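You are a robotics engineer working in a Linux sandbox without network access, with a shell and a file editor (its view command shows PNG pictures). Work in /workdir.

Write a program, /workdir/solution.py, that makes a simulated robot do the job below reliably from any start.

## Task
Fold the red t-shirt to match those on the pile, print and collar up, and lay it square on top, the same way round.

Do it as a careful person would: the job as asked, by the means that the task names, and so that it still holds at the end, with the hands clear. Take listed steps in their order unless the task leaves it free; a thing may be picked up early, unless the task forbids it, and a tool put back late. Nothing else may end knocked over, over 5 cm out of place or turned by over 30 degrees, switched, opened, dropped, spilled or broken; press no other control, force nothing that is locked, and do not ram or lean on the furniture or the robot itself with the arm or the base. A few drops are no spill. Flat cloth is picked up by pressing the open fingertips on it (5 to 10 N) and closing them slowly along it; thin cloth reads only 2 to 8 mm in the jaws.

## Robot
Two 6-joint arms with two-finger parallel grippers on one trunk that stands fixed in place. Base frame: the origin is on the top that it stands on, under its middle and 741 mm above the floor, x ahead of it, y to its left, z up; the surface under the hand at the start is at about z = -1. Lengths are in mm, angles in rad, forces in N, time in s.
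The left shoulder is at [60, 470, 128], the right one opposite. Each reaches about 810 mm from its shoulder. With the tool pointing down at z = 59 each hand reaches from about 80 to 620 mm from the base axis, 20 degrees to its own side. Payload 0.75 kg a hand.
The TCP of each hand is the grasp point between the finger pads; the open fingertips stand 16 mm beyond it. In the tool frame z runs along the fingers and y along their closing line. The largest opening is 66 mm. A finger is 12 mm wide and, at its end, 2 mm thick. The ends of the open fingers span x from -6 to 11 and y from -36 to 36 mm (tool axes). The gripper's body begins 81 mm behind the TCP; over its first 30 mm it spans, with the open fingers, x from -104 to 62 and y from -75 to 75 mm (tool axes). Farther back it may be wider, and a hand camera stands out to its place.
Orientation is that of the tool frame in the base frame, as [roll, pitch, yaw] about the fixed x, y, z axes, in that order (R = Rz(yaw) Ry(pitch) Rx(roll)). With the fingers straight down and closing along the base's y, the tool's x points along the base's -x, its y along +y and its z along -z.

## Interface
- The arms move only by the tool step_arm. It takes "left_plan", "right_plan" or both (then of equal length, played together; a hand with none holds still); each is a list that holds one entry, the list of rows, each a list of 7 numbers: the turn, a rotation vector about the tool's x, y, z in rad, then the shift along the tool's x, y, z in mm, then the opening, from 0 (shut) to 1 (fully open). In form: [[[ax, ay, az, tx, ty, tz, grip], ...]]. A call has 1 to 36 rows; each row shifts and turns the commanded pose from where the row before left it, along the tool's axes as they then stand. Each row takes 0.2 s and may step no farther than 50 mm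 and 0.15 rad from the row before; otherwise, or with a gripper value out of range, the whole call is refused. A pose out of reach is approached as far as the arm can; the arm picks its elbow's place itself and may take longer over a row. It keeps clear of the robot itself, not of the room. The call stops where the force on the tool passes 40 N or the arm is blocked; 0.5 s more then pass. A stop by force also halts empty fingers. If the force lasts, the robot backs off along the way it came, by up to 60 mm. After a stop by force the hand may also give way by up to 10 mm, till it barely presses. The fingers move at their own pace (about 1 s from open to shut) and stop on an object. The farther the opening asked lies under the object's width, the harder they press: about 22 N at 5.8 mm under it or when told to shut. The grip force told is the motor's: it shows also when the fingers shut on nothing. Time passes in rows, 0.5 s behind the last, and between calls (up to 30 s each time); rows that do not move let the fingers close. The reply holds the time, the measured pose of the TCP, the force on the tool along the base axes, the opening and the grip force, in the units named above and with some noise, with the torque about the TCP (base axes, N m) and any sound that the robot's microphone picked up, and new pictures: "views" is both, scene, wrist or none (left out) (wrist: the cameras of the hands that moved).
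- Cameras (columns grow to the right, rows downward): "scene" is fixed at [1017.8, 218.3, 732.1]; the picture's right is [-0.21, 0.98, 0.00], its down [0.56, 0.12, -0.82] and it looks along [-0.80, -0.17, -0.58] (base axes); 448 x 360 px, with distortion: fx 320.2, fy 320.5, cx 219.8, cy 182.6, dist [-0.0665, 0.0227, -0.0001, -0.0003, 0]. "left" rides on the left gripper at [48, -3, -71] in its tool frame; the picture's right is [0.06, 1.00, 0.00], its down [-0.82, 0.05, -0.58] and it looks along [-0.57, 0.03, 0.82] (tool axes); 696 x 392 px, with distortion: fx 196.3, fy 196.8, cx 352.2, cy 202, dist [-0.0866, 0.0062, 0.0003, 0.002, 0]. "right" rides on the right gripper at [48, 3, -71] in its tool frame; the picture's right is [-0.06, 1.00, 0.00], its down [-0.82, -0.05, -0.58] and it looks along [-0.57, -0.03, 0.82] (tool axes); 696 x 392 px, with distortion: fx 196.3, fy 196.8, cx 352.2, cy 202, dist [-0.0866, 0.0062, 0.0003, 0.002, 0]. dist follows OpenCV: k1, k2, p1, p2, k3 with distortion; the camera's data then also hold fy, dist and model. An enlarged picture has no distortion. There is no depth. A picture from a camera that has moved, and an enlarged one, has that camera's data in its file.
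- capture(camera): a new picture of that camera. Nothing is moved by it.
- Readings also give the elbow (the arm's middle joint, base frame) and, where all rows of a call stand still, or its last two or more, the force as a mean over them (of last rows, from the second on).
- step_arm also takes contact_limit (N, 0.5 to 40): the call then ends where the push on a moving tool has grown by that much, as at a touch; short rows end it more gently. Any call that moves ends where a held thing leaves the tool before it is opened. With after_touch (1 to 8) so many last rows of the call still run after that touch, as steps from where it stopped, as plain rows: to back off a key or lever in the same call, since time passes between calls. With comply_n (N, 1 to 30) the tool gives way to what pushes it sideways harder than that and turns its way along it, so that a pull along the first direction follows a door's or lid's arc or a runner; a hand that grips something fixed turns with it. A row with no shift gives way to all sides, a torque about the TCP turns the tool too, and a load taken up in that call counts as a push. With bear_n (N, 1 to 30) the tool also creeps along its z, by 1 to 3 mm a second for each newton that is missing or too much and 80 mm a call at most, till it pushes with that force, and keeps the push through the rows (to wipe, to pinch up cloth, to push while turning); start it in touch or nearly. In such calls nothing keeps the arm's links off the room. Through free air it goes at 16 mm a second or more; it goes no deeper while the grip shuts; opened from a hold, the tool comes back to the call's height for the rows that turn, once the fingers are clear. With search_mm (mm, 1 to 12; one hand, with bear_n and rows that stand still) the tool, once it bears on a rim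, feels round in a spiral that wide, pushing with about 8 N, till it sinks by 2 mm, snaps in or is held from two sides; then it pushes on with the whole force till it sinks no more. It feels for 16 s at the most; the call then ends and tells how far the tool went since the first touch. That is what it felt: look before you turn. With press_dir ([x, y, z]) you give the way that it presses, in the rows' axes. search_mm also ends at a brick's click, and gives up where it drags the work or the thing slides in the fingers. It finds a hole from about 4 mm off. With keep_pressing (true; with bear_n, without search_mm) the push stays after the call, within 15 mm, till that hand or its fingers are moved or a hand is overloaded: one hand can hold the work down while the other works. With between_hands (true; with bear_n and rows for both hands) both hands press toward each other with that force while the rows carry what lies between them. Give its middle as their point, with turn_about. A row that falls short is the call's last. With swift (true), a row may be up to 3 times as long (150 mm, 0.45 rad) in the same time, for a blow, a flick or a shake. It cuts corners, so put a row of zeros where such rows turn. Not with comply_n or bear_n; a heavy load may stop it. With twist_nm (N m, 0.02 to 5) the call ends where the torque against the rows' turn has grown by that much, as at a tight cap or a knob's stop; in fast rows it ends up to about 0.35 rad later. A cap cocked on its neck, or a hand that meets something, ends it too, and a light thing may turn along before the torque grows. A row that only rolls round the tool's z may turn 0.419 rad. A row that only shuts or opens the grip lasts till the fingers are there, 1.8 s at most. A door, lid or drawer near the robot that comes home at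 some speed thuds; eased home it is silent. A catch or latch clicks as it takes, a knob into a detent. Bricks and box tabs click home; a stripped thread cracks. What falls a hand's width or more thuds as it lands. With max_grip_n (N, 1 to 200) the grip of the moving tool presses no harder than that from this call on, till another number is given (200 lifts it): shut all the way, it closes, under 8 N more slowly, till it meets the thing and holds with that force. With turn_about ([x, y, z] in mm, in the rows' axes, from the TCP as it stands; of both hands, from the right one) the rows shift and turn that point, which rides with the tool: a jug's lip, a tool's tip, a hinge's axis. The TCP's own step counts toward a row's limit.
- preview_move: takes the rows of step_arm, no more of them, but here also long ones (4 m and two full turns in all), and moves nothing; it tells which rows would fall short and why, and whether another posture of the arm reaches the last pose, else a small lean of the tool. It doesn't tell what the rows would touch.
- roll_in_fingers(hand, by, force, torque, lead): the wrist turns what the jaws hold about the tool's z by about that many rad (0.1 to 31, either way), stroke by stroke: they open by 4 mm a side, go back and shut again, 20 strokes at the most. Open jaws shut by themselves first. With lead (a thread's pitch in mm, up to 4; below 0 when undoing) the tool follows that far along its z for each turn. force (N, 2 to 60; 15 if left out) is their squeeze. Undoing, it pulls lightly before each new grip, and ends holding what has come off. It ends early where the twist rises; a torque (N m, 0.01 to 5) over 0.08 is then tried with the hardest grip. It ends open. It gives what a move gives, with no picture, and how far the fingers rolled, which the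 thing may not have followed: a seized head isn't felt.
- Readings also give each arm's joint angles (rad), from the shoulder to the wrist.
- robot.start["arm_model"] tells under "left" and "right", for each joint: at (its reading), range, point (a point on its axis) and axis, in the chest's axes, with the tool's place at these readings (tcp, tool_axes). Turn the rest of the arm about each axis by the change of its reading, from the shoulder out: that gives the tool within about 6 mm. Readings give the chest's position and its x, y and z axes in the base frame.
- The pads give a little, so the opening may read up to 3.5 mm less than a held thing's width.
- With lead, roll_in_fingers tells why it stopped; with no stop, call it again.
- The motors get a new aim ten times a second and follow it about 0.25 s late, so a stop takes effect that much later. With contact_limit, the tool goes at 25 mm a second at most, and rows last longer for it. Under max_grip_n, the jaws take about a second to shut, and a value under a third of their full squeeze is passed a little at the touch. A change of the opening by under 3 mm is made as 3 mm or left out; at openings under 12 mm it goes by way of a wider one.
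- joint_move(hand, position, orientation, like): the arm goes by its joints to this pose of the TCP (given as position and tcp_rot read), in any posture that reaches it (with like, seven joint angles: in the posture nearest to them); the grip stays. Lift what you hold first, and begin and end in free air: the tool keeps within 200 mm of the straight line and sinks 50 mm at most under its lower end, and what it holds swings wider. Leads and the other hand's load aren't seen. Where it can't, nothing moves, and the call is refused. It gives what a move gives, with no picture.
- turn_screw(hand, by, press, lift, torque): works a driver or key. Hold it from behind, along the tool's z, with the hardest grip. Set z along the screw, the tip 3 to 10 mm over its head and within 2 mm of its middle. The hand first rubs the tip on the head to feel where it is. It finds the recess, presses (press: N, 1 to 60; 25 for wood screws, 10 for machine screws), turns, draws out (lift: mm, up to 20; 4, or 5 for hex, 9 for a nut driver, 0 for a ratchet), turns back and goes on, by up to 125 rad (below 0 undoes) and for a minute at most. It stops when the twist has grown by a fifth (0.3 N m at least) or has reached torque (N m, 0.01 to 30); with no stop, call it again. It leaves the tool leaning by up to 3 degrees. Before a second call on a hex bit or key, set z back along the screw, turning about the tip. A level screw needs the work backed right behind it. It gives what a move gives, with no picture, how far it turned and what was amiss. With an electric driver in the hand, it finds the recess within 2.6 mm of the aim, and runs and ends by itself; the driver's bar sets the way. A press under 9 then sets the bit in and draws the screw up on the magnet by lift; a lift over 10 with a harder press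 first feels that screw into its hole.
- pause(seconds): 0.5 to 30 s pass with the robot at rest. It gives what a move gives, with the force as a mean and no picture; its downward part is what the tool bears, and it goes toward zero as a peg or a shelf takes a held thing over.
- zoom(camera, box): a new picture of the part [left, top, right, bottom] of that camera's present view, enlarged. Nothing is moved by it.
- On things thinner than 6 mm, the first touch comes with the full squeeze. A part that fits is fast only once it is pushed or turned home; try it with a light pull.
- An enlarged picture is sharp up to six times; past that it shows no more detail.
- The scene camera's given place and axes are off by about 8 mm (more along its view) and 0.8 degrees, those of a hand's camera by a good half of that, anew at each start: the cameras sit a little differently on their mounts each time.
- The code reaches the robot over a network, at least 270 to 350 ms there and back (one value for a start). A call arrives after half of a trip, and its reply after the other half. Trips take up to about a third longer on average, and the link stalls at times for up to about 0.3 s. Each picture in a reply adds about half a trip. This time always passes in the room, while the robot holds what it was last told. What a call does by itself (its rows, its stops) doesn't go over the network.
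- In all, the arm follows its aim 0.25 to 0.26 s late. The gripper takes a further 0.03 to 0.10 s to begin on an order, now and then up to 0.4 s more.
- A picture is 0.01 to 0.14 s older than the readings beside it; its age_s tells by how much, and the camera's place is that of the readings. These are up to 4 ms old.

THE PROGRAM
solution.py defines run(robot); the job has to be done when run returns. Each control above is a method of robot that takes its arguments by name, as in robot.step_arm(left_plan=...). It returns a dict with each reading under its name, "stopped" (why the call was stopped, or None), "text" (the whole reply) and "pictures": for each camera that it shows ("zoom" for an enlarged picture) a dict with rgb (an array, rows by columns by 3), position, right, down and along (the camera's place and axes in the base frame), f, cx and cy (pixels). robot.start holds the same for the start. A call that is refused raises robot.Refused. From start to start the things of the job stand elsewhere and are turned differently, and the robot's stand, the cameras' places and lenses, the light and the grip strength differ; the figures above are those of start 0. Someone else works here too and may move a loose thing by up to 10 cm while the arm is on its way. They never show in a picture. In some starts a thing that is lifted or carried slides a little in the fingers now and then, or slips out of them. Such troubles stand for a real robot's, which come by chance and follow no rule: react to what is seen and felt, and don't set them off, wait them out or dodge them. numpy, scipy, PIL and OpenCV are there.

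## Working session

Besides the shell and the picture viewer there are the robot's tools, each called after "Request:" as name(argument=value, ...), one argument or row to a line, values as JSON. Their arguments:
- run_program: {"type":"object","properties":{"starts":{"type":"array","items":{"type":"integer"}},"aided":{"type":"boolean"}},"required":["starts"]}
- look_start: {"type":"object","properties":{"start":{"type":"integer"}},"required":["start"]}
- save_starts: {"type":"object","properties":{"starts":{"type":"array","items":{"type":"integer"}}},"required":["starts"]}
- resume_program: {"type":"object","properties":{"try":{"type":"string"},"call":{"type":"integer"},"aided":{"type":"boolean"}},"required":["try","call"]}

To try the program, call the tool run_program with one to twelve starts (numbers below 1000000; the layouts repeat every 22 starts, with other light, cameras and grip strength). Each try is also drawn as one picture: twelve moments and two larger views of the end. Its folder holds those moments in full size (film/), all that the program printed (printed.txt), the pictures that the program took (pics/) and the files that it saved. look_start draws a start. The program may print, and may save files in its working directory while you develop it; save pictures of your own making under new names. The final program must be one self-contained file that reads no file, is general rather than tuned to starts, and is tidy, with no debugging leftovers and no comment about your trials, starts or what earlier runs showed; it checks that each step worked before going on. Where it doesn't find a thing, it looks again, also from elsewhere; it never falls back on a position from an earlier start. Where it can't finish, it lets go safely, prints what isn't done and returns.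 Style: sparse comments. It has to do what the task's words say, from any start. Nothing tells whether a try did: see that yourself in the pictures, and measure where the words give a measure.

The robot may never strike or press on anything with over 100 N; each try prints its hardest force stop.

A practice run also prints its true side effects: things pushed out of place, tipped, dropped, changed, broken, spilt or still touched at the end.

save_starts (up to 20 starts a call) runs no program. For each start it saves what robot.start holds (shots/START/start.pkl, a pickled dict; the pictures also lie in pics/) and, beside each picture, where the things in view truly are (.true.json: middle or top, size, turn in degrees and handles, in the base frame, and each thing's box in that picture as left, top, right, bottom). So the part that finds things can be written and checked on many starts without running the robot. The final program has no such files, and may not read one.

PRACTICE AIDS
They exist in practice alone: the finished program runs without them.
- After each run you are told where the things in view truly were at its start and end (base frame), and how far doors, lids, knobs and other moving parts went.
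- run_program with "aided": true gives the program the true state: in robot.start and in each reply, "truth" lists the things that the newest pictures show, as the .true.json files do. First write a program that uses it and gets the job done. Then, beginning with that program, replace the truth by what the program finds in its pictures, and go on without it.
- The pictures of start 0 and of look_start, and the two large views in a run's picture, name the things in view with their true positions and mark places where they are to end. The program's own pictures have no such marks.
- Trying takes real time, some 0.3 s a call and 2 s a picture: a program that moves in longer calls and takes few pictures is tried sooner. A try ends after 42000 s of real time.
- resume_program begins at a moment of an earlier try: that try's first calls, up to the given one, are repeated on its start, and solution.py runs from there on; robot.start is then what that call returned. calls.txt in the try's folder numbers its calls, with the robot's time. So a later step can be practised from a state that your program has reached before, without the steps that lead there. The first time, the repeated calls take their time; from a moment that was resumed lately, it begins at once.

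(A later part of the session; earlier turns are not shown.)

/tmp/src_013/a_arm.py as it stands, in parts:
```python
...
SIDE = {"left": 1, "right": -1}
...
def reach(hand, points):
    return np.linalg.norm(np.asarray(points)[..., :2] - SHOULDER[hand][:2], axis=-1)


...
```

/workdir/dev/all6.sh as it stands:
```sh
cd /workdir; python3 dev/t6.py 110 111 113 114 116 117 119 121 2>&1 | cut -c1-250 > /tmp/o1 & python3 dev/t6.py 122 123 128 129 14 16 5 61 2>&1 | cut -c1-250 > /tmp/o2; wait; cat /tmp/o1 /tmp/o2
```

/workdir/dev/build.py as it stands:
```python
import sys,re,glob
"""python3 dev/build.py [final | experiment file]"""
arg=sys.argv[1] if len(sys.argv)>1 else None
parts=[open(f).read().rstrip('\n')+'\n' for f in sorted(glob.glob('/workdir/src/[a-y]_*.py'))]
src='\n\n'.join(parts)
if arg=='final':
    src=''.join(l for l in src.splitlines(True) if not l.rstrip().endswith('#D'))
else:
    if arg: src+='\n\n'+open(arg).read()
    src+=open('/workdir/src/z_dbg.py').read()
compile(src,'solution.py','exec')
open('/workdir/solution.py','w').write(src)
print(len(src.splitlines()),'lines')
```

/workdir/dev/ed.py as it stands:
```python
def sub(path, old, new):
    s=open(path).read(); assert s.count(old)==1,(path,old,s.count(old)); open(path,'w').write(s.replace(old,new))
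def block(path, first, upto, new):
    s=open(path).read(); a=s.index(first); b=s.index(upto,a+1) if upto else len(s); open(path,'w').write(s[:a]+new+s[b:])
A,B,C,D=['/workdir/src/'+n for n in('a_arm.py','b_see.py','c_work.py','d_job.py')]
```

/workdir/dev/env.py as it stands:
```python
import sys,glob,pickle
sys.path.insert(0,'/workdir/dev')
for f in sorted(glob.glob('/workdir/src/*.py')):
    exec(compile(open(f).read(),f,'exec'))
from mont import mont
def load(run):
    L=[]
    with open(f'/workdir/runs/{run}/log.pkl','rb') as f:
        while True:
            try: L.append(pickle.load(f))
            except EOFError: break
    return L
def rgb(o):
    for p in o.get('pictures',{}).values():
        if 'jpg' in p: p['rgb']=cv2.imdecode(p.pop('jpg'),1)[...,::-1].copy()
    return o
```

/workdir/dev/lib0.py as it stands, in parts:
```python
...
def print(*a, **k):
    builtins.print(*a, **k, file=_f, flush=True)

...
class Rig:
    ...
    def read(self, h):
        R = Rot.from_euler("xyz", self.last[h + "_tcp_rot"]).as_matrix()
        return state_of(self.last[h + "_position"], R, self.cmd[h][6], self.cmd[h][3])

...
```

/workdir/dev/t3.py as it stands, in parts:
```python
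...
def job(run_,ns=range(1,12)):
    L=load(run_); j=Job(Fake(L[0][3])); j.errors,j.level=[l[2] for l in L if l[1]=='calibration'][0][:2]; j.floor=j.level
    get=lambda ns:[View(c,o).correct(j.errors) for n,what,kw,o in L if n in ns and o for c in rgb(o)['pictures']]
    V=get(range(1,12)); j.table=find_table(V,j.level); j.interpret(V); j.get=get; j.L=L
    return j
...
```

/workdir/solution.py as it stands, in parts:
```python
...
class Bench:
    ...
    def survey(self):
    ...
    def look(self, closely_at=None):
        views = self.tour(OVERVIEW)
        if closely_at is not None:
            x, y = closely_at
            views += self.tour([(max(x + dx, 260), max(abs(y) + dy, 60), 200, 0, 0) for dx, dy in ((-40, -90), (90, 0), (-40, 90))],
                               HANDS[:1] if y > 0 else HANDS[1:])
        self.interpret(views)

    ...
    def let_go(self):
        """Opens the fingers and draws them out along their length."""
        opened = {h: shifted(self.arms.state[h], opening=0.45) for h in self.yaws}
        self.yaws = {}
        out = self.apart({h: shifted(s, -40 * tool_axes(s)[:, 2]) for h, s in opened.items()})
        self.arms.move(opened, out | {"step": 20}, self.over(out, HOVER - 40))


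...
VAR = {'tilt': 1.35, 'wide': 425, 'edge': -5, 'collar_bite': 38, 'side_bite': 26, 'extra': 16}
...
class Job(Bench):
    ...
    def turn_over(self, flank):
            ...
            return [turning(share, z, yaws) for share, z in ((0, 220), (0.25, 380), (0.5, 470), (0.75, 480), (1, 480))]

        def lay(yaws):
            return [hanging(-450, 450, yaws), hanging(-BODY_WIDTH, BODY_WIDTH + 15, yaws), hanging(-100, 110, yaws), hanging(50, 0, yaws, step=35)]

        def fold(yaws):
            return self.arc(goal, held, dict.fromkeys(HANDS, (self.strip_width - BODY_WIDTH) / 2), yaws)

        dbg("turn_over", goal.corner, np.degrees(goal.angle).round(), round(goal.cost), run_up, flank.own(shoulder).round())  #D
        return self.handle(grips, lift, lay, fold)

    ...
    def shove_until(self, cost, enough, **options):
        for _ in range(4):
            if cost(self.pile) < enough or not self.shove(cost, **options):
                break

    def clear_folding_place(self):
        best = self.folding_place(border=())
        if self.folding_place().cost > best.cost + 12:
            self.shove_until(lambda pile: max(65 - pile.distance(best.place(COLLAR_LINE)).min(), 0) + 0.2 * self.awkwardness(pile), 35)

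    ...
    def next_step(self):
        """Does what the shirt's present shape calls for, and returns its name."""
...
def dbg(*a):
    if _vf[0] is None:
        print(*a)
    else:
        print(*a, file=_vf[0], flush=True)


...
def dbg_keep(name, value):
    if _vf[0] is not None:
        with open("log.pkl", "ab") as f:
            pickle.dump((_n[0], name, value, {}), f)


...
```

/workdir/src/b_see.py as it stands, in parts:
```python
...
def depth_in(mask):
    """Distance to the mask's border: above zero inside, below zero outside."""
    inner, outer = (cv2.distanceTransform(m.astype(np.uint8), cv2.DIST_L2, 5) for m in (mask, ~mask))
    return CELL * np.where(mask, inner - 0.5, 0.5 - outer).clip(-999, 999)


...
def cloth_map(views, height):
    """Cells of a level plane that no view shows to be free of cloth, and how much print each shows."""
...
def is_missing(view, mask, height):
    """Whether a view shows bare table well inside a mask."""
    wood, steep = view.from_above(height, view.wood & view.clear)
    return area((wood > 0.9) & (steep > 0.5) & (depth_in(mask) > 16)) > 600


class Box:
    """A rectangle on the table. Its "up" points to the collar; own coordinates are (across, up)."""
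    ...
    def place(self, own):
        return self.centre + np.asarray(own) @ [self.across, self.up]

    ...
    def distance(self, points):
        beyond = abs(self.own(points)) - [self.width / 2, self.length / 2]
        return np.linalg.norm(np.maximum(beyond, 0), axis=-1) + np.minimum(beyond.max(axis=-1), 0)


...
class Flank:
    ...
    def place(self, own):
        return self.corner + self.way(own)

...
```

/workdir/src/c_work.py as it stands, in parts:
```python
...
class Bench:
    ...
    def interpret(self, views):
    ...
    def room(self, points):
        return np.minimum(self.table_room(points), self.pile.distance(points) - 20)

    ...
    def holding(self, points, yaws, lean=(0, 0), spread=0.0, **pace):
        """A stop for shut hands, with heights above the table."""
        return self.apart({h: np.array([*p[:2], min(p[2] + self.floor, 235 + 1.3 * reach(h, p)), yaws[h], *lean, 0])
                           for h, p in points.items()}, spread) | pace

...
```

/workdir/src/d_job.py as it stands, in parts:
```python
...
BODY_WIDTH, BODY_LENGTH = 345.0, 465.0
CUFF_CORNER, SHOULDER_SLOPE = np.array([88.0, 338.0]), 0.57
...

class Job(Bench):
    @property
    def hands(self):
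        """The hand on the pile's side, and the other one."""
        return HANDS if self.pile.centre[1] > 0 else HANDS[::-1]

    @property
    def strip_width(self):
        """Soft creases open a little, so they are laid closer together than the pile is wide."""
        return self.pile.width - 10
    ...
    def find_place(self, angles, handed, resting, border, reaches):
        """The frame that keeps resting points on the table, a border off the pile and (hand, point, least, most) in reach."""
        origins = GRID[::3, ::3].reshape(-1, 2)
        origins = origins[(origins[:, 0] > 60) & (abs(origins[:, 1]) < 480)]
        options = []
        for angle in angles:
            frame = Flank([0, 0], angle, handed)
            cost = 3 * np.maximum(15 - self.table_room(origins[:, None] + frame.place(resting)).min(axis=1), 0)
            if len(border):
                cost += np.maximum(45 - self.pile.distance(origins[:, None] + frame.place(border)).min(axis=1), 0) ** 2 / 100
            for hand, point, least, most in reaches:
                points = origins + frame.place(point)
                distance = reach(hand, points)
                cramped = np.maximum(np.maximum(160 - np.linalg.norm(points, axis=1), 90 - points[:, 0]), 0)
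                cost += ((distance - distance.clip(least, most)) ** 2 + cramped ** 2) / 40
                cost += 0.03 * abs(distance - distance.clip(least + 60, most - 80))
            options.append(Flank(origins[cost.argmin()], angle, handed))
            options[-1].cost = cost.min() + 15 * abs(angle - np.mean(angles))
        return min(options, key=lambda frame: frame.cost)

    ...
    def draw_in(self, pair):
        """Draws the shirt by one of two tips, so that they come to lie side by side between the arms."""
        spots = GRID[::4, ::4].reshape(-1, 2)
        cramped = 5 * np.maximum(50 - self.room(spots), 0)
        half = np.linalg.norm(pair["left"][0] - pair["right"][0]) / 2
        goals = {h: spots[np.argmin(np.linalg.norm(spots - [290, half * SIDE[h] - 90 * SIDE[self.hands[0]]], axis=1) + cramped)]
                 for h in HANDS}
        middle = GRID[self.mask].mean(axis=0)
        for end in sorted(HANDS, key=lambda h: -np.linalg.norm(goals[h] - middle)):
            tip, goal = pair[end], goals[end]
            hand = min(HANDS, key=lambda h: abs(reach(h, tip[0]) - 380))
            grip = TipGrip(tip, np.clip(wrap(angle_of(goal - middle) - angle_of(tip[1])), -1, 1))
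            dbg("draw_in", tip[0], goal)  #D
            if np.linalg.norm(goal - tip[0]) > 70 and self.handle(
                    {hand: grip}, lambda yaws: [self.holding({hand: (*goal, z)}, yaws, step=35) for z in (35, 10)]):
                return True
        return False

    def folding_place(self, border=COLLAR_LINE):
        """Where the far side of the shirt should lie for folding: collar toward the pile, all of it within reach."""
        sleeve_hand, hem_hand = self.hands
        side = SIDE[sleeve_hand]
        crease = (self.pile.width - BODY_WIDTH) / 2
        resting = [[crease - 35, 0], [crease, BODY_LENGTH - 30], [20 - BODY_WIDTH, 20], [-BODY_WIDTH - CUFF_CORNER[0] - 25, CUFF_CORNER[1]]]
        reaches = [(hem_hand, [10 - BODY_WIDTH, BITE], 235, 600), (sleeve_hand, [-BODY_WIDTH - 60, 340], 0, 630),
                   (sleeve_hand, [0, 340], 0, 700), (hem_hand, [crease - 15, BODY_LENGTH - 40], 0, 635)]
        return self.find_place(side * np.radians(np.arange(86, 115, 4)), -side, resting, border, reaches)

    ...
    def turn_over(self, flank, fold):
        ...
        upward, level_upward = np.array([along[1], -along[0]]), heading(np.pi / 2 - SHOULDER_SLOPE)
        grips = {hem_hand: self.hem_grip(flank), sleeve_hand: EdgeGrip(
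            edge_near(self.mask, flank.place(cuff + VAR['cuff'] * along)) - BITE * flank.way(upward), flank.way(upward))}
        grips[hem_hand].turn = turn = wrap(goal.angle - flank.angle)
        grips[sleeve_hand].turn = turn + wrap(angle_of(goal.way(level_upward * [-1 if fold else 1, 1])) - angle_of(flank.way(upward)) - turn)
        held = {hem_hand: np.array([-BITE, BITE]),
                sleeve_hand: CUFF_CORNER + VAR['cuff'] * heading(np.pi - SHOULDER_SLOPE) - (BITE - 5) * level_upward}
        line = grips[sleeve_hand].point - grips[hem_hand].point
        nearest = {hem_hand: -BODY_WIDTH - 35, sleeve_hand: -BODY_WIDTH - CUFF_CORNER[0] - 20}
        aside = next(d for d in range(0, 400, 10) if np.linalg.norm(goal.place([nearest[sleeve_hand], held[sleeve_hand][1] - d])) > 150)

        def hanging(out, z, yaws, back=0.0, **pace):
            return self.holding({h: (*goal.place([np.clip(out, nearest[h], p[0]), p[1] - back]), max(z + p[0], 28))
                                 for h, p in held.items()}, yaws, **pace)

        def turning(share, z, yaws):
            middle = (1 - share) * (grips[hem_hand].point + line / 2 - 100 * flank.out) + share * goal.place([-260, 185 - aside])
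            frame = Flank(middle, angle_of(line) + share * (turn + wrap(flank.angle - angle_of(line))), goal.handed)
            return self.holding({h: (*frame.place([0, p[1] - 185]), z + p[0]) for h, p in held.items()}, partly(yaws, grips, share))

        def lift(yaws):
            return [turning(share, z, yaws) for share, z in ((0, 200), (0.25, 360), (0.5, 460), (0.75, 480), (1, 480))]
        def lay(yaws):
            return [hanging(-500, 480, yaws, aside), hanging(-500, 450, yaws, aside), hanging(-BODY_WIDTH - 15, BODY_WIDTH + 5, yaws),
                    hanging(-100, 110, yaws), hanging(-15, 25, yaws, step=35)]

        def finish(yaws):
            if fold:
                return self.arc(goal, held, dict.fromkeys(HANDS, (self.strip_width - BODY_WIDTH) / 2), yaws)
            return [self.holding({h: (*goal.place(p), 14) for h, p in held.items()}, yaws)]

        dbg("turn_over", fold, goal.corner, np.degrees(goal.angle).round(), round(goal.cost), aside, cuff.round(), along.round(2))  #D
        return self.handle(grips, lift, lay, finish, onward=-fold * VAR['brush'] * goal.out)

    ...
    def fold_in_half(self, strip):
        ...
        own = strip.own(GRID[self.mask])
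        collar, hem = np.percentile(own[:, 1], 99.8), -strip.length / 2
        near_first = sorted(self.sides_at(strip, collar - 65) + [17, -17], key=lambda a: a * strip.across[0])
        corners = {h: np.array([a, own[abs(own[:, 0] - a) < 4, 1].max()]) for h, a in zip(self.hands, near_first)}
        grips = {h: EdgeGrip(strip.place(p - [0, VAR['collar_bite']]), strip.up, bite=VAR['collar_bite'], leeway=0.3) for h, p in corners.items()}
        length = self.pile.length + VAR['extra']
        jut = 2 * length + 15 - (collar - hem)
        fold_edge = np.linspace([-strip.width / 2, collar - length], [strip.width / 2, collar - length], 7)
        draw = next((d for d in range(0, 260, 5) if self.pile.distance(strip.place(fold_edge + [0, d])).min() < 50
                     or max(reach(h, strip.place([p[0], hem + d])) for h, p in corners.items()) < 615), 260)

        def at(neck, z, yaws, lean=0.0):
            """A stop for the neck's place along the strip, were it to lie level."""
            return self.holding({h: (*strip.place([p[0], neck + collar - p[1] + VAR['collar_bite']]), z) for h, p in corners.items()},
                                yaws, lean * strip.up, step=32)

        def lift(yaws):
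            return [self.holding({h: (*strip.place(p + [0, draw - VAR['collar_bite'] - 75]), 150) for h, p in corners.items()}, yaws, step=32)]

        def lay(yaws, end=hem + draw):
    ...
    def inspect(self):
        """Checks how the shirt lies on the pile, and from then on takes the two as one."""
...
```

```bash
cd /workdir && cat > /tmp/p.py <<'E'
exec(open('dev/ed.py').read())
sub(D,'''class Job(Bench):
''','''def cramped(hand, points):
    """By how much points lie too near the trunk, or too far behind it, for a hand."""
    behind = np.where(points[..., 1] * SIDE[hand] > 60, 90, 145) - points[..., 0]
    return np.maximum(np.maximum(160 - np.linalg.norm(points, axis=-1), behind), 0)


class Job(Bench):
''')
sub(D,'''                cramped = np.maximum(np.maximum(160 - np.linalg.norm(points, axis=1), 90 - points[:, 0]), 0)
                cost += ((distance - distance.clip(least, most)) ** 2 + cramped ** 2) / 40
''','''                cost += ((distance - distance.clip(least, most)) ** 2 + cramped(hand, points) ** 2) / 40
''')
sub(D,'''        cramped = 5 * np.maximum(50 - self.room(spots), 0)
''','''        crowded = 5 * np.maximum(50 - self.room(spots), 0)
''')
sub(D,"axis=1) + cramped)]","axis=1) + crowded)]")
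sub(D,'''                   (sleeve_hand, [0, 340], 0, 700), (hem_hand''','''                   (sleeve_hand, [-BODY_WIDTH - 95, 340], 0, 700), (sleeve_hand, [0, 340], 0, 700),
                   (hem_hand''')
sub(D,'''        nearest = {hem_hand: -BODY_WIDTH - 35, sleeve_hand: -BODY_WIDTH - CUFF_CORNER[0] - 20}
        aside = next(d for d in range(0, 400, 10) if np.linalg.norm(goal.place([nearest[sleeve_hand], held[sleeve_hand][1] - d])) > 150)

        def hanging(out, z, yaws, back=0.0, **pace):
            return self.holding({h: (*goal.place([np.clip(out, nearest[h], p[0]), p[1] - back]), max(z + p[0], 28))
''','''        run_up = next((d for d in range(110, 0, -5) if cramped(sleeve_hand, goal.place([-BODY_WIDTH - d, held[sleeve_hand][1]])) < 8), 0)
        nearest = {hem_hand: -BODY_WIDTH - run_up / 3, sleeve_hand: -BODY_WIDTH - run_up}

        def hanging(out, z, yaws, **pace):
            return self.holding({h: (*goal.place([np.clip(out, nearest[h], p[0]), p[1]]), max(z + p[0], 28))
''')
sub(D,"goal.place([-260, 185 - aside])","goal.place([-260, 185])")
sub(D,"hanging(-500, 480, yaws, aside), hanging(-500, 450, yaws, aside)","hanging(-500, 480, yaws), hanging(-500, 450, yaws)")
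sub(D,"round(goal.cost), aside,","round(goal.cost), run_up,")
E
python3 /tmp/p.py; time sh dev/all6.sh
```

```text
##### 110 [289. 250.] ([202, -60], -25, 3) ([180, -22], -25, 390, 13) ([675, -330], 110, 12, 100) 260 shake spread turnUP turnDOWN side half stackE stack [289. 250.] 169 30 0 166.8 8
##### 111 [ 267. -225.] ([202, 90], 25, 5) ([165, 30], 25, 390, 23) ([675, 330], -110, 11, 100) 245 SHAKE-FAILS spread turnUP turnDOWN side half push stackE stack push [ 311. -217.] 10 0 8 153.2 10
##### 113 [394. 347.] ([202, 15], -25, 0) ([165, -15], -25, 390, 7) ([675, -330], 110, 11, 100) 260 shake spread turnUP turnDOWN side half push stackE stack push [381. 245.] -199 10 1 189.2 11
##### 114 [318. 112.] ([180, -82], -20, 7) ([172, -30], -30, 360, 15) ([630, -368], 102, 18, 85) 260 push shake spread turnUP turnDOWN side half stackE stack push [307. 232.] 180 0 1 188.2 11
##### 116 [192. 261.] ([165, -82], -15, 8) ([172, -8], -25, 330, 4) ([608, -375], 98, 34, 80) 260 shake spread turnUP turnDOWN side half push stackE stack push [340. 249.] -182 22 22 191.2 11
##### 117 [355. 222.] ([195, -90], -25, 6) ([158, -22], -25, 390, 20) ([630, -360], 102, 18, 85) 245 shake spread turnUP TURNDOWN-FAILS side half push stackE stack push [360. 192.] -176 0 1 158.2 10
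##### 119 [ 212. -262.] ([322, -135], 25, 1) ([165, 15], 25, 390, 7) ([675, 330], -110, 12, 100) 260 shake spread turnUP turnDOWN side half push stackE stack push [ 200. -173.] -4 5 15 180.7 11
##### 121 [322. 454.] ([202, 15], -25, 0) ([165, -15], -25, 390, 7) ([675, -330], 110, 12, 100) 260 shake spread turnUP turnDOWN side half push stackE stack push [321. 229.] 180 0 2 189.7 11
##### 122 [352. 446.] ([202, 15], -25, 0) ([165, -15], -25, 390, 7) ([668, -330], 110, 12, 95) 260 shake spread turnUP turnDOWN side half push stackE stack push [327. 253.] 170 2 1 188.3 12
##### 123 [ 199. -198.] ([300, -90], 25, 1) ([195, 22], 30, 360, 12) ([675, 330], -110, 11, 100) 260 shake spread turnUP TURNDOWN-FAILS side half push stackE stack push [ 300. -221.] 7 2 1 156.4 10
##### 128 [295. 276.] ([218, -60], -25, 3) ([165, -22], -25, 390, 8) ([652, -352], 106, 12, 90) 260 shake spread turnUP turnDOWN side half push stackE stack push [304. 217.] -177 0 8 182.6 10
##### 129 [276. 197.] ([172, -90], -20, 21) ([195, -30], -40, 330, 24) ([615, -375], 98, 30, 85) 200 shake spread turnUP TURNDOWN-FAILS side half stackE stack [276. 197.] -152 1 0 144.4 7
no plan (29, [('left', [291.0, 19.0], 89), ('right', [462.0, 32.0], 7)]) 
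   [-3.1  0.3] the right hand cannot reach [449. 217. 142.] 
   [-2.8  3.5] the right hand cannot reach [449. 217. 142.]
##### 14 [225. 198.] ([142, -68], -10, 8) ([158, -22], -25, 330, 8) ([578, -375], 94, 69, 70) 260 push shake spread turnUP turnDOWN side HALF-FAILS push STACKE-FAILS stack push [285. 208.] 184 0 26 148.0 12
##### 16 [351. 289.] ([202, -30], -25, 1) ([165, -15], -25, 390, 8) ([630, -360], 102, 18, 85) 260 shake spread turnUP turnDOWN side half push stackE stack push [333. 247.] 160 0 1 183.7 11
##### 5 [261. 221.] ([188, -98], -25, 11) ([172, -30], -30, 360, 19) ([630, -368], 102, 21, 85) 260 shake spread turnUP TURNDOWN-FAILS side half stackE stack [261. 221.] -174 4 0 145.0 8
no plan (12, [('left', [298.0, 19.0], 95), ('right', [469.0, 32.0], 6)]) 
   [-3.1  0.3] the right hand cannot reach [457. 217. 147.]
##### 61 [334. 327.] ([180, -22], -20, 2) ([158, -15], -20, 360, 6) ([585, -375], 94, 50, 75) 260 shake spread turnUP turnDOWN side HALF-FAILS push stackE stack push [306. 258.] 161 0 1 167.1 11
real	1m23.604s
user	2m43.828s
sys	0m1.012s
```

```bash
cd /workdir && cat > /tmp/p.py <<'E'
exec(open('dev/ed.py').read())
sub(D,'''        draw = next((d for d in range(0, 260, 5) if self.pile.distance(strip.place(fold_edge + [0, d])).min() < 50
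                     or max(reach(h, strip.place([p[0], hem + d])) for h, p in corners.items()) < 615), 260)
''','''        draw = next((d for d in range(0, 260, 5) if self.pile.distance(strip.place(fold_edge + [0, d])).min() < 50
                     or max(reach(h, strip.place([p[0], hem + d])) for h, p in corners.items()) < 615
                     or max(reach(h, strip.place(p + [0, d - 110])) for h, p in corners.items()) > 750), 260)
''')
E
python3 /tmp/p.py; python3 dev/t6.py 111 117 -v 2>&1 | cut -c1-220 > /tmp/o1 & python3 dev/t6.py 14 -v 2>&1 | cut -c1-220; wait; cat /tmp/o1
```

```text
shove {'left': array([162.46364924, 110.23236637,   2.41018045,  -2.11124112,   0.1800811 ,   0.30011797,   1.        ])} 83 9 [288. 282.] 155.0
shake_out [142.5 -67.5] -10.0 8
plan 0.28 0 [] {'left': [193.8, -86.57, -7.59, -1.35, 0.07, -0.29, 0.72], 'right': [325.82, -221.7, -7.59, 2.95, -0.29, 0.06, 0.72]}
spread_out [157.5 -22.5] -25.0 330 8 286
plan 0.12 0 [] {'left': [176.06, 73.5, -7.59, 1.39, 0.06, -0.01, 0.62], 'right': [126.11, -208.98, -7.59, 1.39, 0.06, -0.01, 0.62]}
turn_over True [ 577.5 -375. ] 94.0 69 70 [ 60. 278.] [-0.94  0.33]
plan 1.04 0 [] {'right': [363.71, -294.41, -7.59, -0.45, 0.03, 0.05, 0.62], 'left': [124.48, -201.01, -7.59, 1.45, -0.0, -0.5, 0.62]}
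turn_over True [ 577.5 -375. ] 94.0 69 70 [ 58. 278.] [-0.95  0.3 ]
plan 1.49 0 [] {'right': [509.29, -30.7, -7.59, 1.15, 0.07, 0.3, 0.62], 'left': [273.92, 119.33, -7.59, 0.84, 0.04, -0.04, 0.62]}
fold_side {'right': array([-30.45956616,  29.30791557]), 'left': array([-36.85094795, 235.22821566])} {'right': np.float64(-75.18715877824565), 'left': np.float64(-86.32383277569636)}
plan 2.29 0 [] {'right': [491.98, -353.1, -7.59, -1.5, -0.06, -0.0, 0.62], 'left': [472.89, -140.72, -7.59, -0.98, 0.4, -0.7, 0.8]}
fold_in_half [ 389. -156.] 208 467 232.39522115879288 {'left': array([-85.77665647, 219.71227897]), 'right': array([ 85.71451576, 220.49762025])} 210 31.59820787505663
plan 2.61 0 [] {'left': [289.23, 44.41, -7.59, -3.07, 0.4, -0.03, 0.76], 'right': [453.56, 56.69, -7.59, 0.33, 0.49, 0.11, 0.78]}
hem end -23.475717871888378 -23.475717871888378
shove {'left': array([298.82003344, 395.25941961,   2.41018045,   1.13446401,  -0.14791639,  -0.31720773,   1.        ])} 45 0 [274. 208.] 166.0
stack [385.0270673  -91.88624767] -1.5009831567151233 207.97687236779052 234.20681695644365 -1.8849555921538759 [-77.53267184  76.13812331]
plan 2.53 0 [] {'left': [301.35, 13.25, -7.59, 0.07, 0.6, -0.02, 0.58], 'right': [443.8, 21.85, -7.59, 0.59, 0.28, 0.12, 0.66]}
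stack [385.0270673  -91.88624767] -1.5009831567151233 207.97687236779052 234.20681695644365 -1.8849555921538759 [-77.53267184  76.13812331]
plan 0.99 0 [] {'left': [283.72, -7.03, -7.59, 1.64, 0.06, 0.0, 0.58], 'right': [475.38, -0.09, -7.59, 1.38, -0.0, 0.31, 0.6]}
shove {'left': array([396.92546522, 214.84835419,   2.41018045,  -0.2443461 ,  -0.48514786,   0.12096095,   1.        ])} 56 25 [229. 205.] 166.0
##### 14 [225. 198.] ([142, -68], -10, 8) ([158, -22], -25, 330, 8) ([578, -375], 94, 69, 70) 210 push shake spread turnUP turnDOWN side half push stackE stack push [274. 208.] 166 0 25 195.9 12
shake_out [202.5  90. ] 25.0 5
no plan (424, [('left', [64.0, 323.0], 15), ('right', [117.0, 139.0], 50)])
spread_out [165.  30.] 25.0 390 23 283
plan 0.12 0 [] {'left': [150.65, 221.08, -5.39, -1.14, 0.05, 0.03, 0.62], 'right': [270.97, -36.39, -5.39, -1.14, 0.05, 0.03, 0.62]}
turn_over True [675. 330.] -110.0 11 100 [ 60. 336.] [-0.94  0.33]
plan 1.02 0 [] {'left': [421.23, 326.4, -5.39, 0.45, 0.03, -0.05, 0.62], 'right': [131.98, 208.51, -5.39, -1.45, -0.0, 0.5, 0.62]}
turn_over True [675. 330.] -110.0 11 100 [ 59. 337.] [-0.95  0.3 ]
plan 3.38 0 [] {'left': [548.21, 32.43, -5.39, -0.1, 0.5, 0.01, 0.72], 'right': [273.52, -103.01, -5.39, -1.36, 0.18, -0.57, 0.72]}
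fold_side {'left': array([-30.08274234,  29.75405512]), 'right': array([ 52.37182712, 332.87199618])} {'left': np.float64(-78.5378349648762), 'right': np.float64(-75.93325536663832)}
plan 0.92 0 [] {'left': [348.06, 417.13, -5.39, 1.23, 0.06, -0.02, 0.62], 'right': [168.05, 165.95, -5.39, 1.23, 0.19, 0.36, 0.7]}
fold_in_half [433. 171.] 207 469 233.44811031594426 {'right': array([ 85.53386602, 222.58100527]), 'left': array([-85.23575685, 221.2509772 ])} 245 31.44732552366048
plan 2.08 0 [] {'right': [281.27, 3.37, -5.39, 2.79, 0.4, -0.08, 0.76], 'left': [442.19, -53.78, -5.39, -0.35, 0.49, -0.11, 0.76]}
hem end 10.50674845256242 10.50674845256242
shove {'right': array([ 150.32976895, -244.6619455 ,    4.6120203 ,    3.31302032,    0.34486978,    0.05970624,    1.        ])} 33 0 [ 311. -217.] 10.0
stack [399.37371086  78.75276457] 1.2217304763960306 208.51116917686494 233.81291744103308 -1.0471975511965974 [-76.97149939  77.63281271]
plan 0.74 0 [] {'left': [289.43, 1.75, -5.39, -0.35, 0.3, -0.05, 0.58], 'right': [435.02, -50.29, -5.39, -0.35, 0.02, 0.06, 0.58]}
stack [399.37371086  78.75276457] 1.2217304763960306 208.51116917686494 233.81291744103308 -1.0471975511965974 [-76.97149939  77.63281271]
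plan 0.32 0 [] {'left': [278.08, 26.1, -5.39, 1.22, 0.06, -0.02, 0.58], 'right': [459.37, -38.93, -5.39, 1.22, -0.02, 0.11, 0.58]}
shove {'right': array([ 430.42900326, -214.22102752,    4.6120203 ,    0.17453293,   -0.49240388,   -0.08682409,    1.        ])} 45 8 [ 266. -223.] 4.0
##### 111 [ 267. -225.] ([202, 90], 25, 5) ([165, 30], 25, 390, 23) ([675, 330], -110, 11, 100) 245 SHAKE-FAILS spread turnUP turnDOWN side half push stackE stack push [ 311. -217.] 10 0 8 153.2 10
shake_out [195. -90.] -25.0 6
plan 1.04 0 [] {'left': [367.94, -125.47, -7.36, -1.48, 0.05, -0.5, 0.72], 'right': [363.41, -315.64, -7.36, 2.14, -0.16, 0.25, 0.72]}
spread_out [157.5 -22.5] -25.0 390 20 284
plan 0.12 0 [] {'left': [263.47, 36.39, -7.36, 1.13, 0.05, -0.03, 0.62], 'right': [143.15, -221.08, -7.36, 1.13, 0.05, -0.03, 0.62]}
turn_over True [ 630. -360.] 102.0 18 85 [ 60. 335.] [-0.94  0.33]
plan 1.03 0 [] {'right': [413.74, -318.9, -7.36, -0.46, 0.03, 0.05, 0.62], 'left': [124.48, -201.01, -7.36, 1.45, -0.0, -0.5, 0.62]}
turn_over True [ 630. -360.] 102.0 18 85 [ 58. 338.] [-0.95  0.3 ]
no plan (0, [('right', [543.0, -49.0], 32), ('left', [289.0, 106.0], 0)])
fold_side {'right': array([-30.28522312,  28.46989687]), 'left': array([ 49.97654884, 333.32598605])} {'right': np.float64(-81.15483960325275), 'left': np.float64(-80.51952086652375)}
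plan 0.54 0 [] {'right': [294.99, -403.23, -7.36, -1.36, 0.06, 0.01, 0.62], 'left': [152.04, -128.04, -7.36, -1.36, 0.1, -0.18, 0.7]}
fold_in_half [ 413. -169.] 208 467 232.59345190182833 {'left': array([-84.86023851, 220.60250537]), 'right': array([ 85.50297791, 219.12643186])} 235 28.05789492860896
plan 2.01 0 [] {'left': [286.82, 16.56, -7.36, -2.93, 0.21, -0.02, 0.76], 'right': [447.21, 49.15, -7.36, 0.47, 0.38, 0.13, 0.78]}
hem end 1.2924342791482673 1.2924342791482673
shove {'left': array([378.51311657, 338.75926367,   2.63570592,   1.84357241,   0.09429207,  -0.33705935,   1.        ])} 46 0 [360. 192.] -176.0
stack [394.37557514 -82.50270583] -1.361356816555577 208.18845150743317 235.15874152812398 -1.710422666954443 [-76.28161112  76.54800134]
plan 2.52 0 [] {'left': [296.54, 9.61, -7.36, 0.21, 0.6, 0.07, 0.58], 'right': [435.36, 38.83, -7.36, 0.73, 0.26, 0.16, 0.66]}
stack [394.37557514 -82.50270583] -1.361356816555577 208.18845150743317 235.15874152812398 -1.710422666954443 [-76.28161112  76.54800134]
plan 1.35 0 [] {'left': [281.9, -12.93, -7.36, -1.36, 0.06, 0.01, 0.58], 'right': [469.68, 21.49, -7.36, 1.52, -0.04, 0.4, 0.6]}
shove {'left': array([421.2942585 ,  89.89560997,   2.63570592,  -1.50098316,  -0.00697565,   0.09975641,   1.        ])} 34 1 [355. 222.] -165.0
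##### 117 [355. 222.] ([195, -90], -25, 6) ([158, -22], -25, 390, 20) ([630, -360], 102, 18, 85) 235 shake spread turnUP TURNDOWN-FAILS side half push stackE stack push [360. 192.] -176 0 1 158.2 9
```

```bash
cd /workdir && cat > dev/e5.py <<'E'
def experiment(robot):
    VAR.update(VARS.get(int(os.getcwd().split('start')[-1]), {}))
    j = Job(robot)
    j.survey()
    dbg_keep("floor", (j.floor, vars(j.pile)))
    done = []
    for k in range(10):
        try:
            if not k: j.clear_folding_place()
            what = j.next_step()
        except Setback as e:
            what = "!" + str(e)[:40]; dbg("SETBACK", e)
            if j.yaws: j.let_go()
        done.append(what)
        if what == "stack":
            try:
                j.inspect()
                j.shove_until(j.misplacement, 25, both_ways=False)
            except Setback as e:
                done.append("!" + str(e))
            break
        j.look()
        if len(done) - len(set(done)) > 1 or time.time() - _t0 > 4200: break
    print(*done, j.arms.reply["t"])
VARS = {220: {}, 221: {}, 222: {'hold': 'end'}, 224: {'cuff': 70}, 227: {'hold': 'end', 'cuff': 70, 'drag': 75}, 228: {'cuff': 32, 'bite': 34},
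        230: {'hold': 'end', 'cuff': 32}, 235: {'drag': 75}, 238: {'hold': 'end', 'bite': 34}, 239: {'cuff': 70, 'bite': 34}, 240: {'cuff': 32, 'drag': 20}, 241: {'hold': 'end', 'drag': 20}}
E
python3 dev/build.py dev/e5.py; python3 -m pyflakes solution.py 2>&1 | head; rm -rf /tmp/src_014; cp -r src /tmp/src_014; df -h /workdir | tail -1; du -sh runs
```

```text
1439 lines
python3.13: No module named pyflakes
/dev/vda        252G  4.9G   77G   6% /
3.3G	runs
```

```bash
cd /workdir && cat > /tmp/t.py <<'E'
exec(open('/workdir/dev/t3.py').read().split("if __name__")[0])
dbg_move=lambda *a:None
# smoke-test survey's new lines and inspect on logged pictures
j=job('013_start5'); L=j.L
V=j.get(range(1,12)); print(len(V))
latest = cloth_map(V[-7:], j.level + 6)[0]
print([i for i, v in enumerate(V) if is_missing(v, depth_in(latest) > 10, j.level)])
j.home=Box(j.pile.centre,j.pile.angle)
n=L[-1][0]; W=j.get(range(n-5,n+1)); print(len(W))
j.look=lambda at=None: j.interpret(W)
j.stacked='unchecked'
try: j.inspect()
except Setback as e: print(e)
E
python3 /tmp/t.py
```

```text
look 0 area 29718.75 pile [261. 222.] -174.0 204 226 36 [ -2. -58.]
23
[]
11
look 0 area 0.0 pile [261. 222.] -174.0 204 226 36 [ -2. -58.]
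TOP [10. -2.] 179 199 1.0 78.0 [25. 34.] 12.0
```

Request:
run_program(
  starts=[220,221,222,224,227,228,230,235,238,239,240,241],
  aided=true,
)

```text
start 220: the program ran to its end; ended at 362 s after 89 calls; force stops 0; side effects: none; picture: runs/014_start220/film.png
truly, at the start (base frame, mm): red t-shirt middle [428.0, -251.0, 24.0], its own corners (two of the hem, then the upper outer ends) [[504.0, -277.0, -5.0], [441.0, -223.0, -2.0], [446.0, -166.0, -5.0], [477.0, -344.0, -5.0]], the middle of its top edge [331.0, -220.0, 3.0], 18% lying open; folded red t-shirt middle [290.0, 248.0, 25.0], turned 80.0 degrees; folded red t-shirt middle [281.0, 252.0, 4.0], turned 77.0 degrees
truly, at the end (base frame, mm): red t-shirt middle [292.0, 255.0, 42.0], its own corners (two of the hem, then the upper outer ends) [[188.0, 210.0, 44.0], [211.0, 368.0, -4.0], [242.0, 379.0, 8.0], [257.0, 200.0, 45.0]], the middle of its top edge [177.0, 259.0, 40.0], 33% lying open; folded red t-shirt middle [289.0, 234.0, 25.0], turned 81.0 degrees; folded red t-shirt middle [281.0, 247.0, 4.0], turned 79.0 degrees
shake spread turn side !the left hand cannot reach [ 366. -260.  stack 361.8
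real 2208 s

start 221: the program ran to its end; ended at 177 s after 43 calls; force stops 3, the hardest at 50 N; side effects: none; picture: runs/014_start221/film.png
truly, at the start (base frame, mm): red t-shirt middle [130.0, 227.0, 20.0], its own corners (two of the hem, then the upper outer ends) [[54.0, 256.0, -8.0], [116.0, 200.0, -5.0], [109.0, 143.0, -9.0], [84.0, 322.0, -9.0]], the middle of its top edge [226.0, 193.0, -1.0], 18% lying open; folded red t-shirt middle [272.0, -225.0, 21.0], turned -78.0 degrees; folded red t-shirt middle [283.0, -214.0, 0.0], turned -81.0 degrees
truly, at the end (base frame, mm): red t-shirt middle [188.0, 140.0, 15.0], its own corners (two of the hem, then the upper outer ends) [[97.0, 224.0, -8.0], [114.0, 142.0, -8.0], [280.0, -26.0, -9.0], [161.0, 269.0, -1.0]], the middle of its top edge [274.0, 140.0, 9.0], 24% lying open; folded red t-shirt middle [272.0, -225.0, 21.0], turned -78.0 degrees; folded red t-shirt middle [283.0, -214.0, 0.0], turned -81.0 degrees
draw !a move ended early: stopped in row 7 (le !a move ended early: stopped in row 7 (le !a move ended early: stopped in row 7 (le 176.1
real 882 s

start 222: the program ran to its end; ended at 369 s after 89 calls; force stops 0; side effects: none; picture: runs/014_start222/film.png
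truly, at the start (base frame, mm): red t-shirt middle [293.0, -13.0, 23.0], its own corners (two of the hem, then the upper outer ends) [[359.0, -59.0, -6.0], [313.0, 10.0, -3.0], [334.0, 63.0, -6.0], [314.0, -116.0, -6.0]], the middle of its top edge [208.0, 44.0, 2.0], 18% lying open; folded red t-shirt middle [367.0, 448.0, 24.0], turned 106.0 degrees; folded red t-shirt middle [357.0, 437.0, 3.0], turned 103.0 degrees
truly, at the end (base frame, mm): red t-shirt middle [358.0, 436.0, 46.0], its own corners (two of the hem, then the upper outer ends) [[276.0, 378.0, 39.0], [274.0, 504.0, 42.0], [282.0, 487.0, 42.0], [302.0, 402.0, 51.0]], the middle of its top edge [240.0, 420.0, 17.0], 31% lying open; folded red t-shirt middle [370.0, 426.0, 24.0], turned 100.0 degrees; folded red t-shirt middle [357.0, 424.0, 3.0], turned 99.0 degrees
shake spread turn side half stack 368.9
real 2377 s

start 224: the program ran to its end; ended at 343 s after 81 calls; force stops 0; side effects: js pile was pushed out of place; picture: runs/014_start224/film.png
truly, at the start (base frame, mm): red t-shirt middle [364.0, -283.0, 23.0], its own corners (two of the hem, then the upper outer ends) [[437.0, -317.0, -5.0], [380.0, -256.0, -2.0], [391.0, -201.0, -6.0], [403.0, -380.0, -6.0]], the middle of its top edge [271.0, -241.0, 3.0], 18% lying open; folded red t-shirt middle [322.0, 112.0, 25.0], turned 86.0 degrees; folded red t-shirt middle [312.0, 115.0, 4.0], turned 83.0 degrees
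truly, at the end (base frame, mm): red t-shirt middle [342.0, 230.0, 49.0], its own corners (two of the hem, then the upper outer ends) [[234.0, 165.0, 47.0], [295.0, 336.0, 43.0], [308.0, 273.0, 50.0], [257.0, 233.0, 41.0]], the middle of its top edge [220.0, 207.0, 31.0], 29% lying open; folded red t-shirt middle [343.0, 225.0, 25.0], turned 86.0 degrees; folded red t-shirt middle [334.0, 228.0, 4.0], turned 84.0 degrees
shake spread turn side half stack !the shirt lies askew 342.5
real 2403 s

start 227: the program ran to its end; ended at 279 s after 71 calls; force stops 3, the hardest at 55 N; side effects: js pile was pushed out of place; picture: runs/014_start227/film.png
truly, at the start (base frame, mm): red t-shirt middle [287.0, -250.0, 27.0], its own corners (two of the hem, then the upper outer ends) [[351.0, -298.0, -1.0], [308.0, -228.0, 2.0], [331.0, -175.0, -2.0], [304.0, -353.0, -2.0]], the middle of its top edge [205.0, -190.0, 7.0], 18% lying open; folded red t-shirt middle [306.0, 176.0, 29.0], turned 107.0 degrees; folded red t-shirt middle [296.0, 164.0, 8.0], turned 105.0 degrees
truly, at the end (base frame, mm): red t-shirt middle [338.0, -133.0, 4.0], its own corners (two of the hem, then the upper outer ends) [[431.0, -364.0, 10.0], [250.0, -382.0, -1.0], [94.0, -39.0, -2.0], [380.0, -53.0, 5.0]], the middle of its top edge [335.0, 79.0, -1.0], 75% lying open; folded red t-shirt middle [286.0, 250.0, 29.0], turned 98.0 degrees; folded red t-shirt middle [274.0, 239.0, 8.0], turned 96.0 degrees
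shake spread turn !a move ended early: stopped in row 7 (ri !a move ended early: stopped in row 7 (ri !a move ended early: stopped in row 7 (ri 278.1
real 1383 s

start 228: the program ran to its end; ended at 282 s after 60 calls; force stops 0; side effects: none; picture: runs/014_start228/film.png
truly, at the start (base frame, mm): red t-shirt middle [250.0, -8.0, 21.0], its own corners (two of the hem, then the upper outer ends) [[327.0, -29.0, -7.0], [261.0, 21.0, -4.0], [263.0, 78.0, -8.0], [304.0, -98.0, -8.0]], the middle of its top edge [151.0, 18.0, 0.0], 18% lying open; folded red t-shirt middle [367.0, 366.0, 22.0], turned 66.0 degrees; folded red t-shirt middle [357.0, 366.0, 1.0], turned 64.0 degrees
truly, at the end (base frame, mm): red t-shirt middle [336.0, -13.0, 1.0], its own corners (two of the hem, then the upper outer ends) [[420.0, -279.0, 3.0], [227.0, -49.0, 19.0], [528.0, 134.0, 16.0], [108.0, -41.0, -2.0]], the middle of its top edge [298.0, 170.0, -7.0], 54% lying open; folded red t-shirt middle [367.0, 366.0, 22.0], turned 66.0 degrees; folded red t-shirt middle [357.0, 366.0, 1.0], turned 64.0 degrees
shake spread turn shake shake 281.4
real 2052 s

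start 230: the program ran to its end; ended at 308 s after 68 calls; force stops 0; side effects: none; picture: runs/014_start230/film.png
truly, at the start (base frame, mm): red t-shirt middle [341.0, 15.0, 23.0], its own corners (two of the hem, then the upper outer ends) [[421.0, 6.0, -5.0], [348.0, 45.0, -2.0], [341.0, 102.0, -6.0], [409.0, -65.0, -6.0]], the middle of its top edge [240.0, 25.0, 2.0], 17% lying open; folded red t-shirt middle [311.0, 380.0, 24.0], turned 103.0 degrees; folded red t-shirt middle [301.0, 367.0, 3.0], turned 100.0 degrees
truly, at the end (base frame, mm): red t-shirt middle [397.0, -66.0, 1.0], its own corners (two of the hem, then the upper outer ends) [[409.0, -302.0, 29.0], [295.0, -114.0, 6.0], [567.0, 126.0, 5.0], [148.0, -47.0, -3.0]], the middle of its top edge [370.0, 128.0, -5.0], 62% lying open; folded red t-shirt middle [311.0, 380.0, 24.0], turned 103.0 degrees; folded red t-shirt middle [301.0, 367.0, 3.0], turned 100.0 degrees
!a move ended early: stopped in row 8 (ri shake spread turn shake shake 306.9
real 2188 s

start 235: the program ran to its end; ended at 445 s after 106 calls; force stops 0; side effects: none; picture: runs/014_start235/film.png
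truly, at the start (base frame, mm): red t-shirt middle [323.0, -111.0, 29.0], its own corners (two of the hem, then the upper outer ends) [[402.0, -128.0, 0.0], [333.0, -82.0, 3.0], [332.0, -25.0, 0.0], [383.0, -198.0, 0.0]], the middle of its top edge [223.0, -91.0, 8.0], 18% lying open; folded red t-shirt middle [395.0, 464.0, 30.0], turned 88.0 degrees; folded red t-shirt middle [386.0, 462.0, 9.0], turned 86.0 degrees
truly, at the end (base frame, mm): red t-shirt middle [366.0, 461.0, 45.0], its own corners (two of the hem, then the upper outer ends) [[219.0, 458.0, 33.0], [320.0, 630.0, 9.0], [341.0, 561.0, 52.0], [291.0, 416.0, 54.0]], the middle of its top edge [267.0, 443.0, 54.0], 34% lying open; folded red t-shirt middle [374.0, 452.0, 30.0], turned 73.0 degrees; folded red t-shirt middle [368.0, 456.0, 9.0], turned 74.0 degrees
shake spread turn side half stack 444.6
real 2486 s

start 238: the program ran to its end; ended at 364 s after 89 calls; force stops 0; side effects: none; picture: runs/014_start238/film.png
truly, at the start (base frame, mm): red t-shirt middle [410.0, -240.0, 24.0], its own corners (two of the hem, then the upper outer ends) [[484.0, -270.0, -4.0], [424.0, -213.0, -2.0], [432.0, -157.0, -5.0], [454.0, -335.0, -5.0]], the middle of its top edge [314.0, -204.0, 3.0], 18% lying open; folded red t-shirt middle [294.0, 278.0, 25.0], turned 107.0 degrees; folded red t-shirt middle [284.0, 264.0, 4.0], turned 105.0 degrees
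truly, at the end (base frame, mm): red t-shirt middle [278.0, 298.0, 44.0], its own corners (two of the hem, then the upper outer ends) [[185.0, 237.0, 40.0], [165.0, 366.0, 2.0], [225.0, 393.0, 11.0], [281.0, 297.0, 42.0]], the middle of its top edge [175.0, 237.0, 37.0], 29% lying open; folded red t-shirt middle [299.0, 282.0, 25.0], turned 114.0 degrees; folded red t-shirt middle [288.0, 277.0, 4.0], turned 112.0 degrees
shake spread turn side half stack 363.4
real 2446 s

start 239: the program ran to its end; ended at 279 s after 65 calls; force stops 2, the hardest at 44 N; side effects: none; picture: runs/014_start239/film.png
truly, at the start (base frame, mm): red t-shirt middle [260.0, -254.0, 22.0], its own corners (two of the hem, then the upper outer ends) [[336.0, -279.0, -7.0], [273.0, -226.0, -4.0], [278.0, -169.0, -7.0], [309.0, -346.0, -7.0]], the middle of its top edge [163.0, -222.0, 1.0], 18% lying open; folded red t-shirt middle [285.0, 202.0, 23.0], turned 120.0 degrees; folded red t-shirt middle [279.0, 194.0, 2.0], turned 117.0 degrees
truly, at the end (base frame, mm): red t-shirt middle [358.0, -156.0, -1.0], its own corners (two of the hem, then the upper outer ends) [[360.0, -385.0, 17.0], [251.0, -206.0, 17.0], [547.0, 42.0, -22.0], [145.0, -189.0, -5.0]], the middle of its top edge [306.0, 32.0, -6.0], 58% lying open; folded red t-shirt middle [285.0, 202.0, 23.0], turned 120.0 degrees; folded red t-shirt middle [279.0, 194.0, 2.0], turned 117.0 degrees
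shake spread turn shake !a move ended early: stopped in row 7 (ri !a move ended early: stopped in row 7 (ri 278.1
real 1695 s

start 240: the program ran to its end; ended at 162 s after 35 calls; force stops 0; side effects: none; picture: runs/014_start240/film.png
truly, at the start (base frame, mm): red t-shirt middle [294.0, -167.0, 26.0], its own corners (two of the hem, then the upper outer ends) [[375.0, -166.0, -2.0], [298.0, -136.0, 1.0], [283.0, -81.0, -3.0], [371.0, -239.0, -3.0]], the middle of its top edge [192.0, -170.0, 5.0], 18% lying open; folded red t-shirt middle [272.0, 302.0, 27.0], turned 82.0 degrees; folded red t-shirt middle [262.0, 306.0, 6.0], turned 80.0 degrees
truly, at the end (base frame, mm): red t-shirt middle [390.0, -121.0, 4.0], its own corners (two of the hem, then the upper outer ends) [[148.0, -214.0, -2.0], [268.0, 104.0, -2.0], [574.0, 59.0, -4.0], [392.0, -323.0, 7.0]], the middle of its top edge [352.0, -79.0, 2.0], 61% lying open; folded red t-shirt middle [272.0, 302.0, 27.0], turned 82.0 degrees; folded red t-shirt middle [262.0, 306.0, 6.0], turned 80.0 degrees
shake !the shirt has been moved !the shirt has been moved !the shirt has been moved 161.3
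real 846 s

start 241: the program ran to its end; ended at 467 s after 117 calls; force stops 1, the hardest at 40 N; side effects: none; picture: runs/014_start241/film.png
truly, at the start (base frame, mm): red t-shirt middle [388.0, -104.0, 22.0], its own corners (two of the hem, then the upper outer ends) [[450.0, -154.0, -6.0], [410.0, -82.0, -3.0], [433.0, -31.0, -7.0], [402.0, -208.0, -7.0]], the middle of its top edge [307.0, -41.0, 2.0], 18% lying open; folded red t-shirt middle [314.0, 346.0, 24.0], turned 118.0 degrees; folded red t-shirt middle [307.0, 338.0, 3.0], turned 116.0 degrees
truly, at the end (base frame, mm): red t-shirt middle [298.0, 348.0, 43.0], its own corners (two of the hem, then the upper outer ends) [[217.0, 258.0, 35.0], [221.0, 431.0, 30.0], [220.0, 446.0, 11.0], [208.0, 287.0, 35.0]], the middle of its top edge [188.0, 341.0, 14.0], 32% lying open; folded red t-shirt middle [319.0, 331.0, 24.0], turned 97.0 degrees; folded red t-shirt middle [307.0, 331.0, 3.0], turned 97.0 degrees
shake spread turn side !the left hand cannot reach [ 353. -273.  !a move ended early: stopped in row 12 (l stack 466.3
real 3187 s
```

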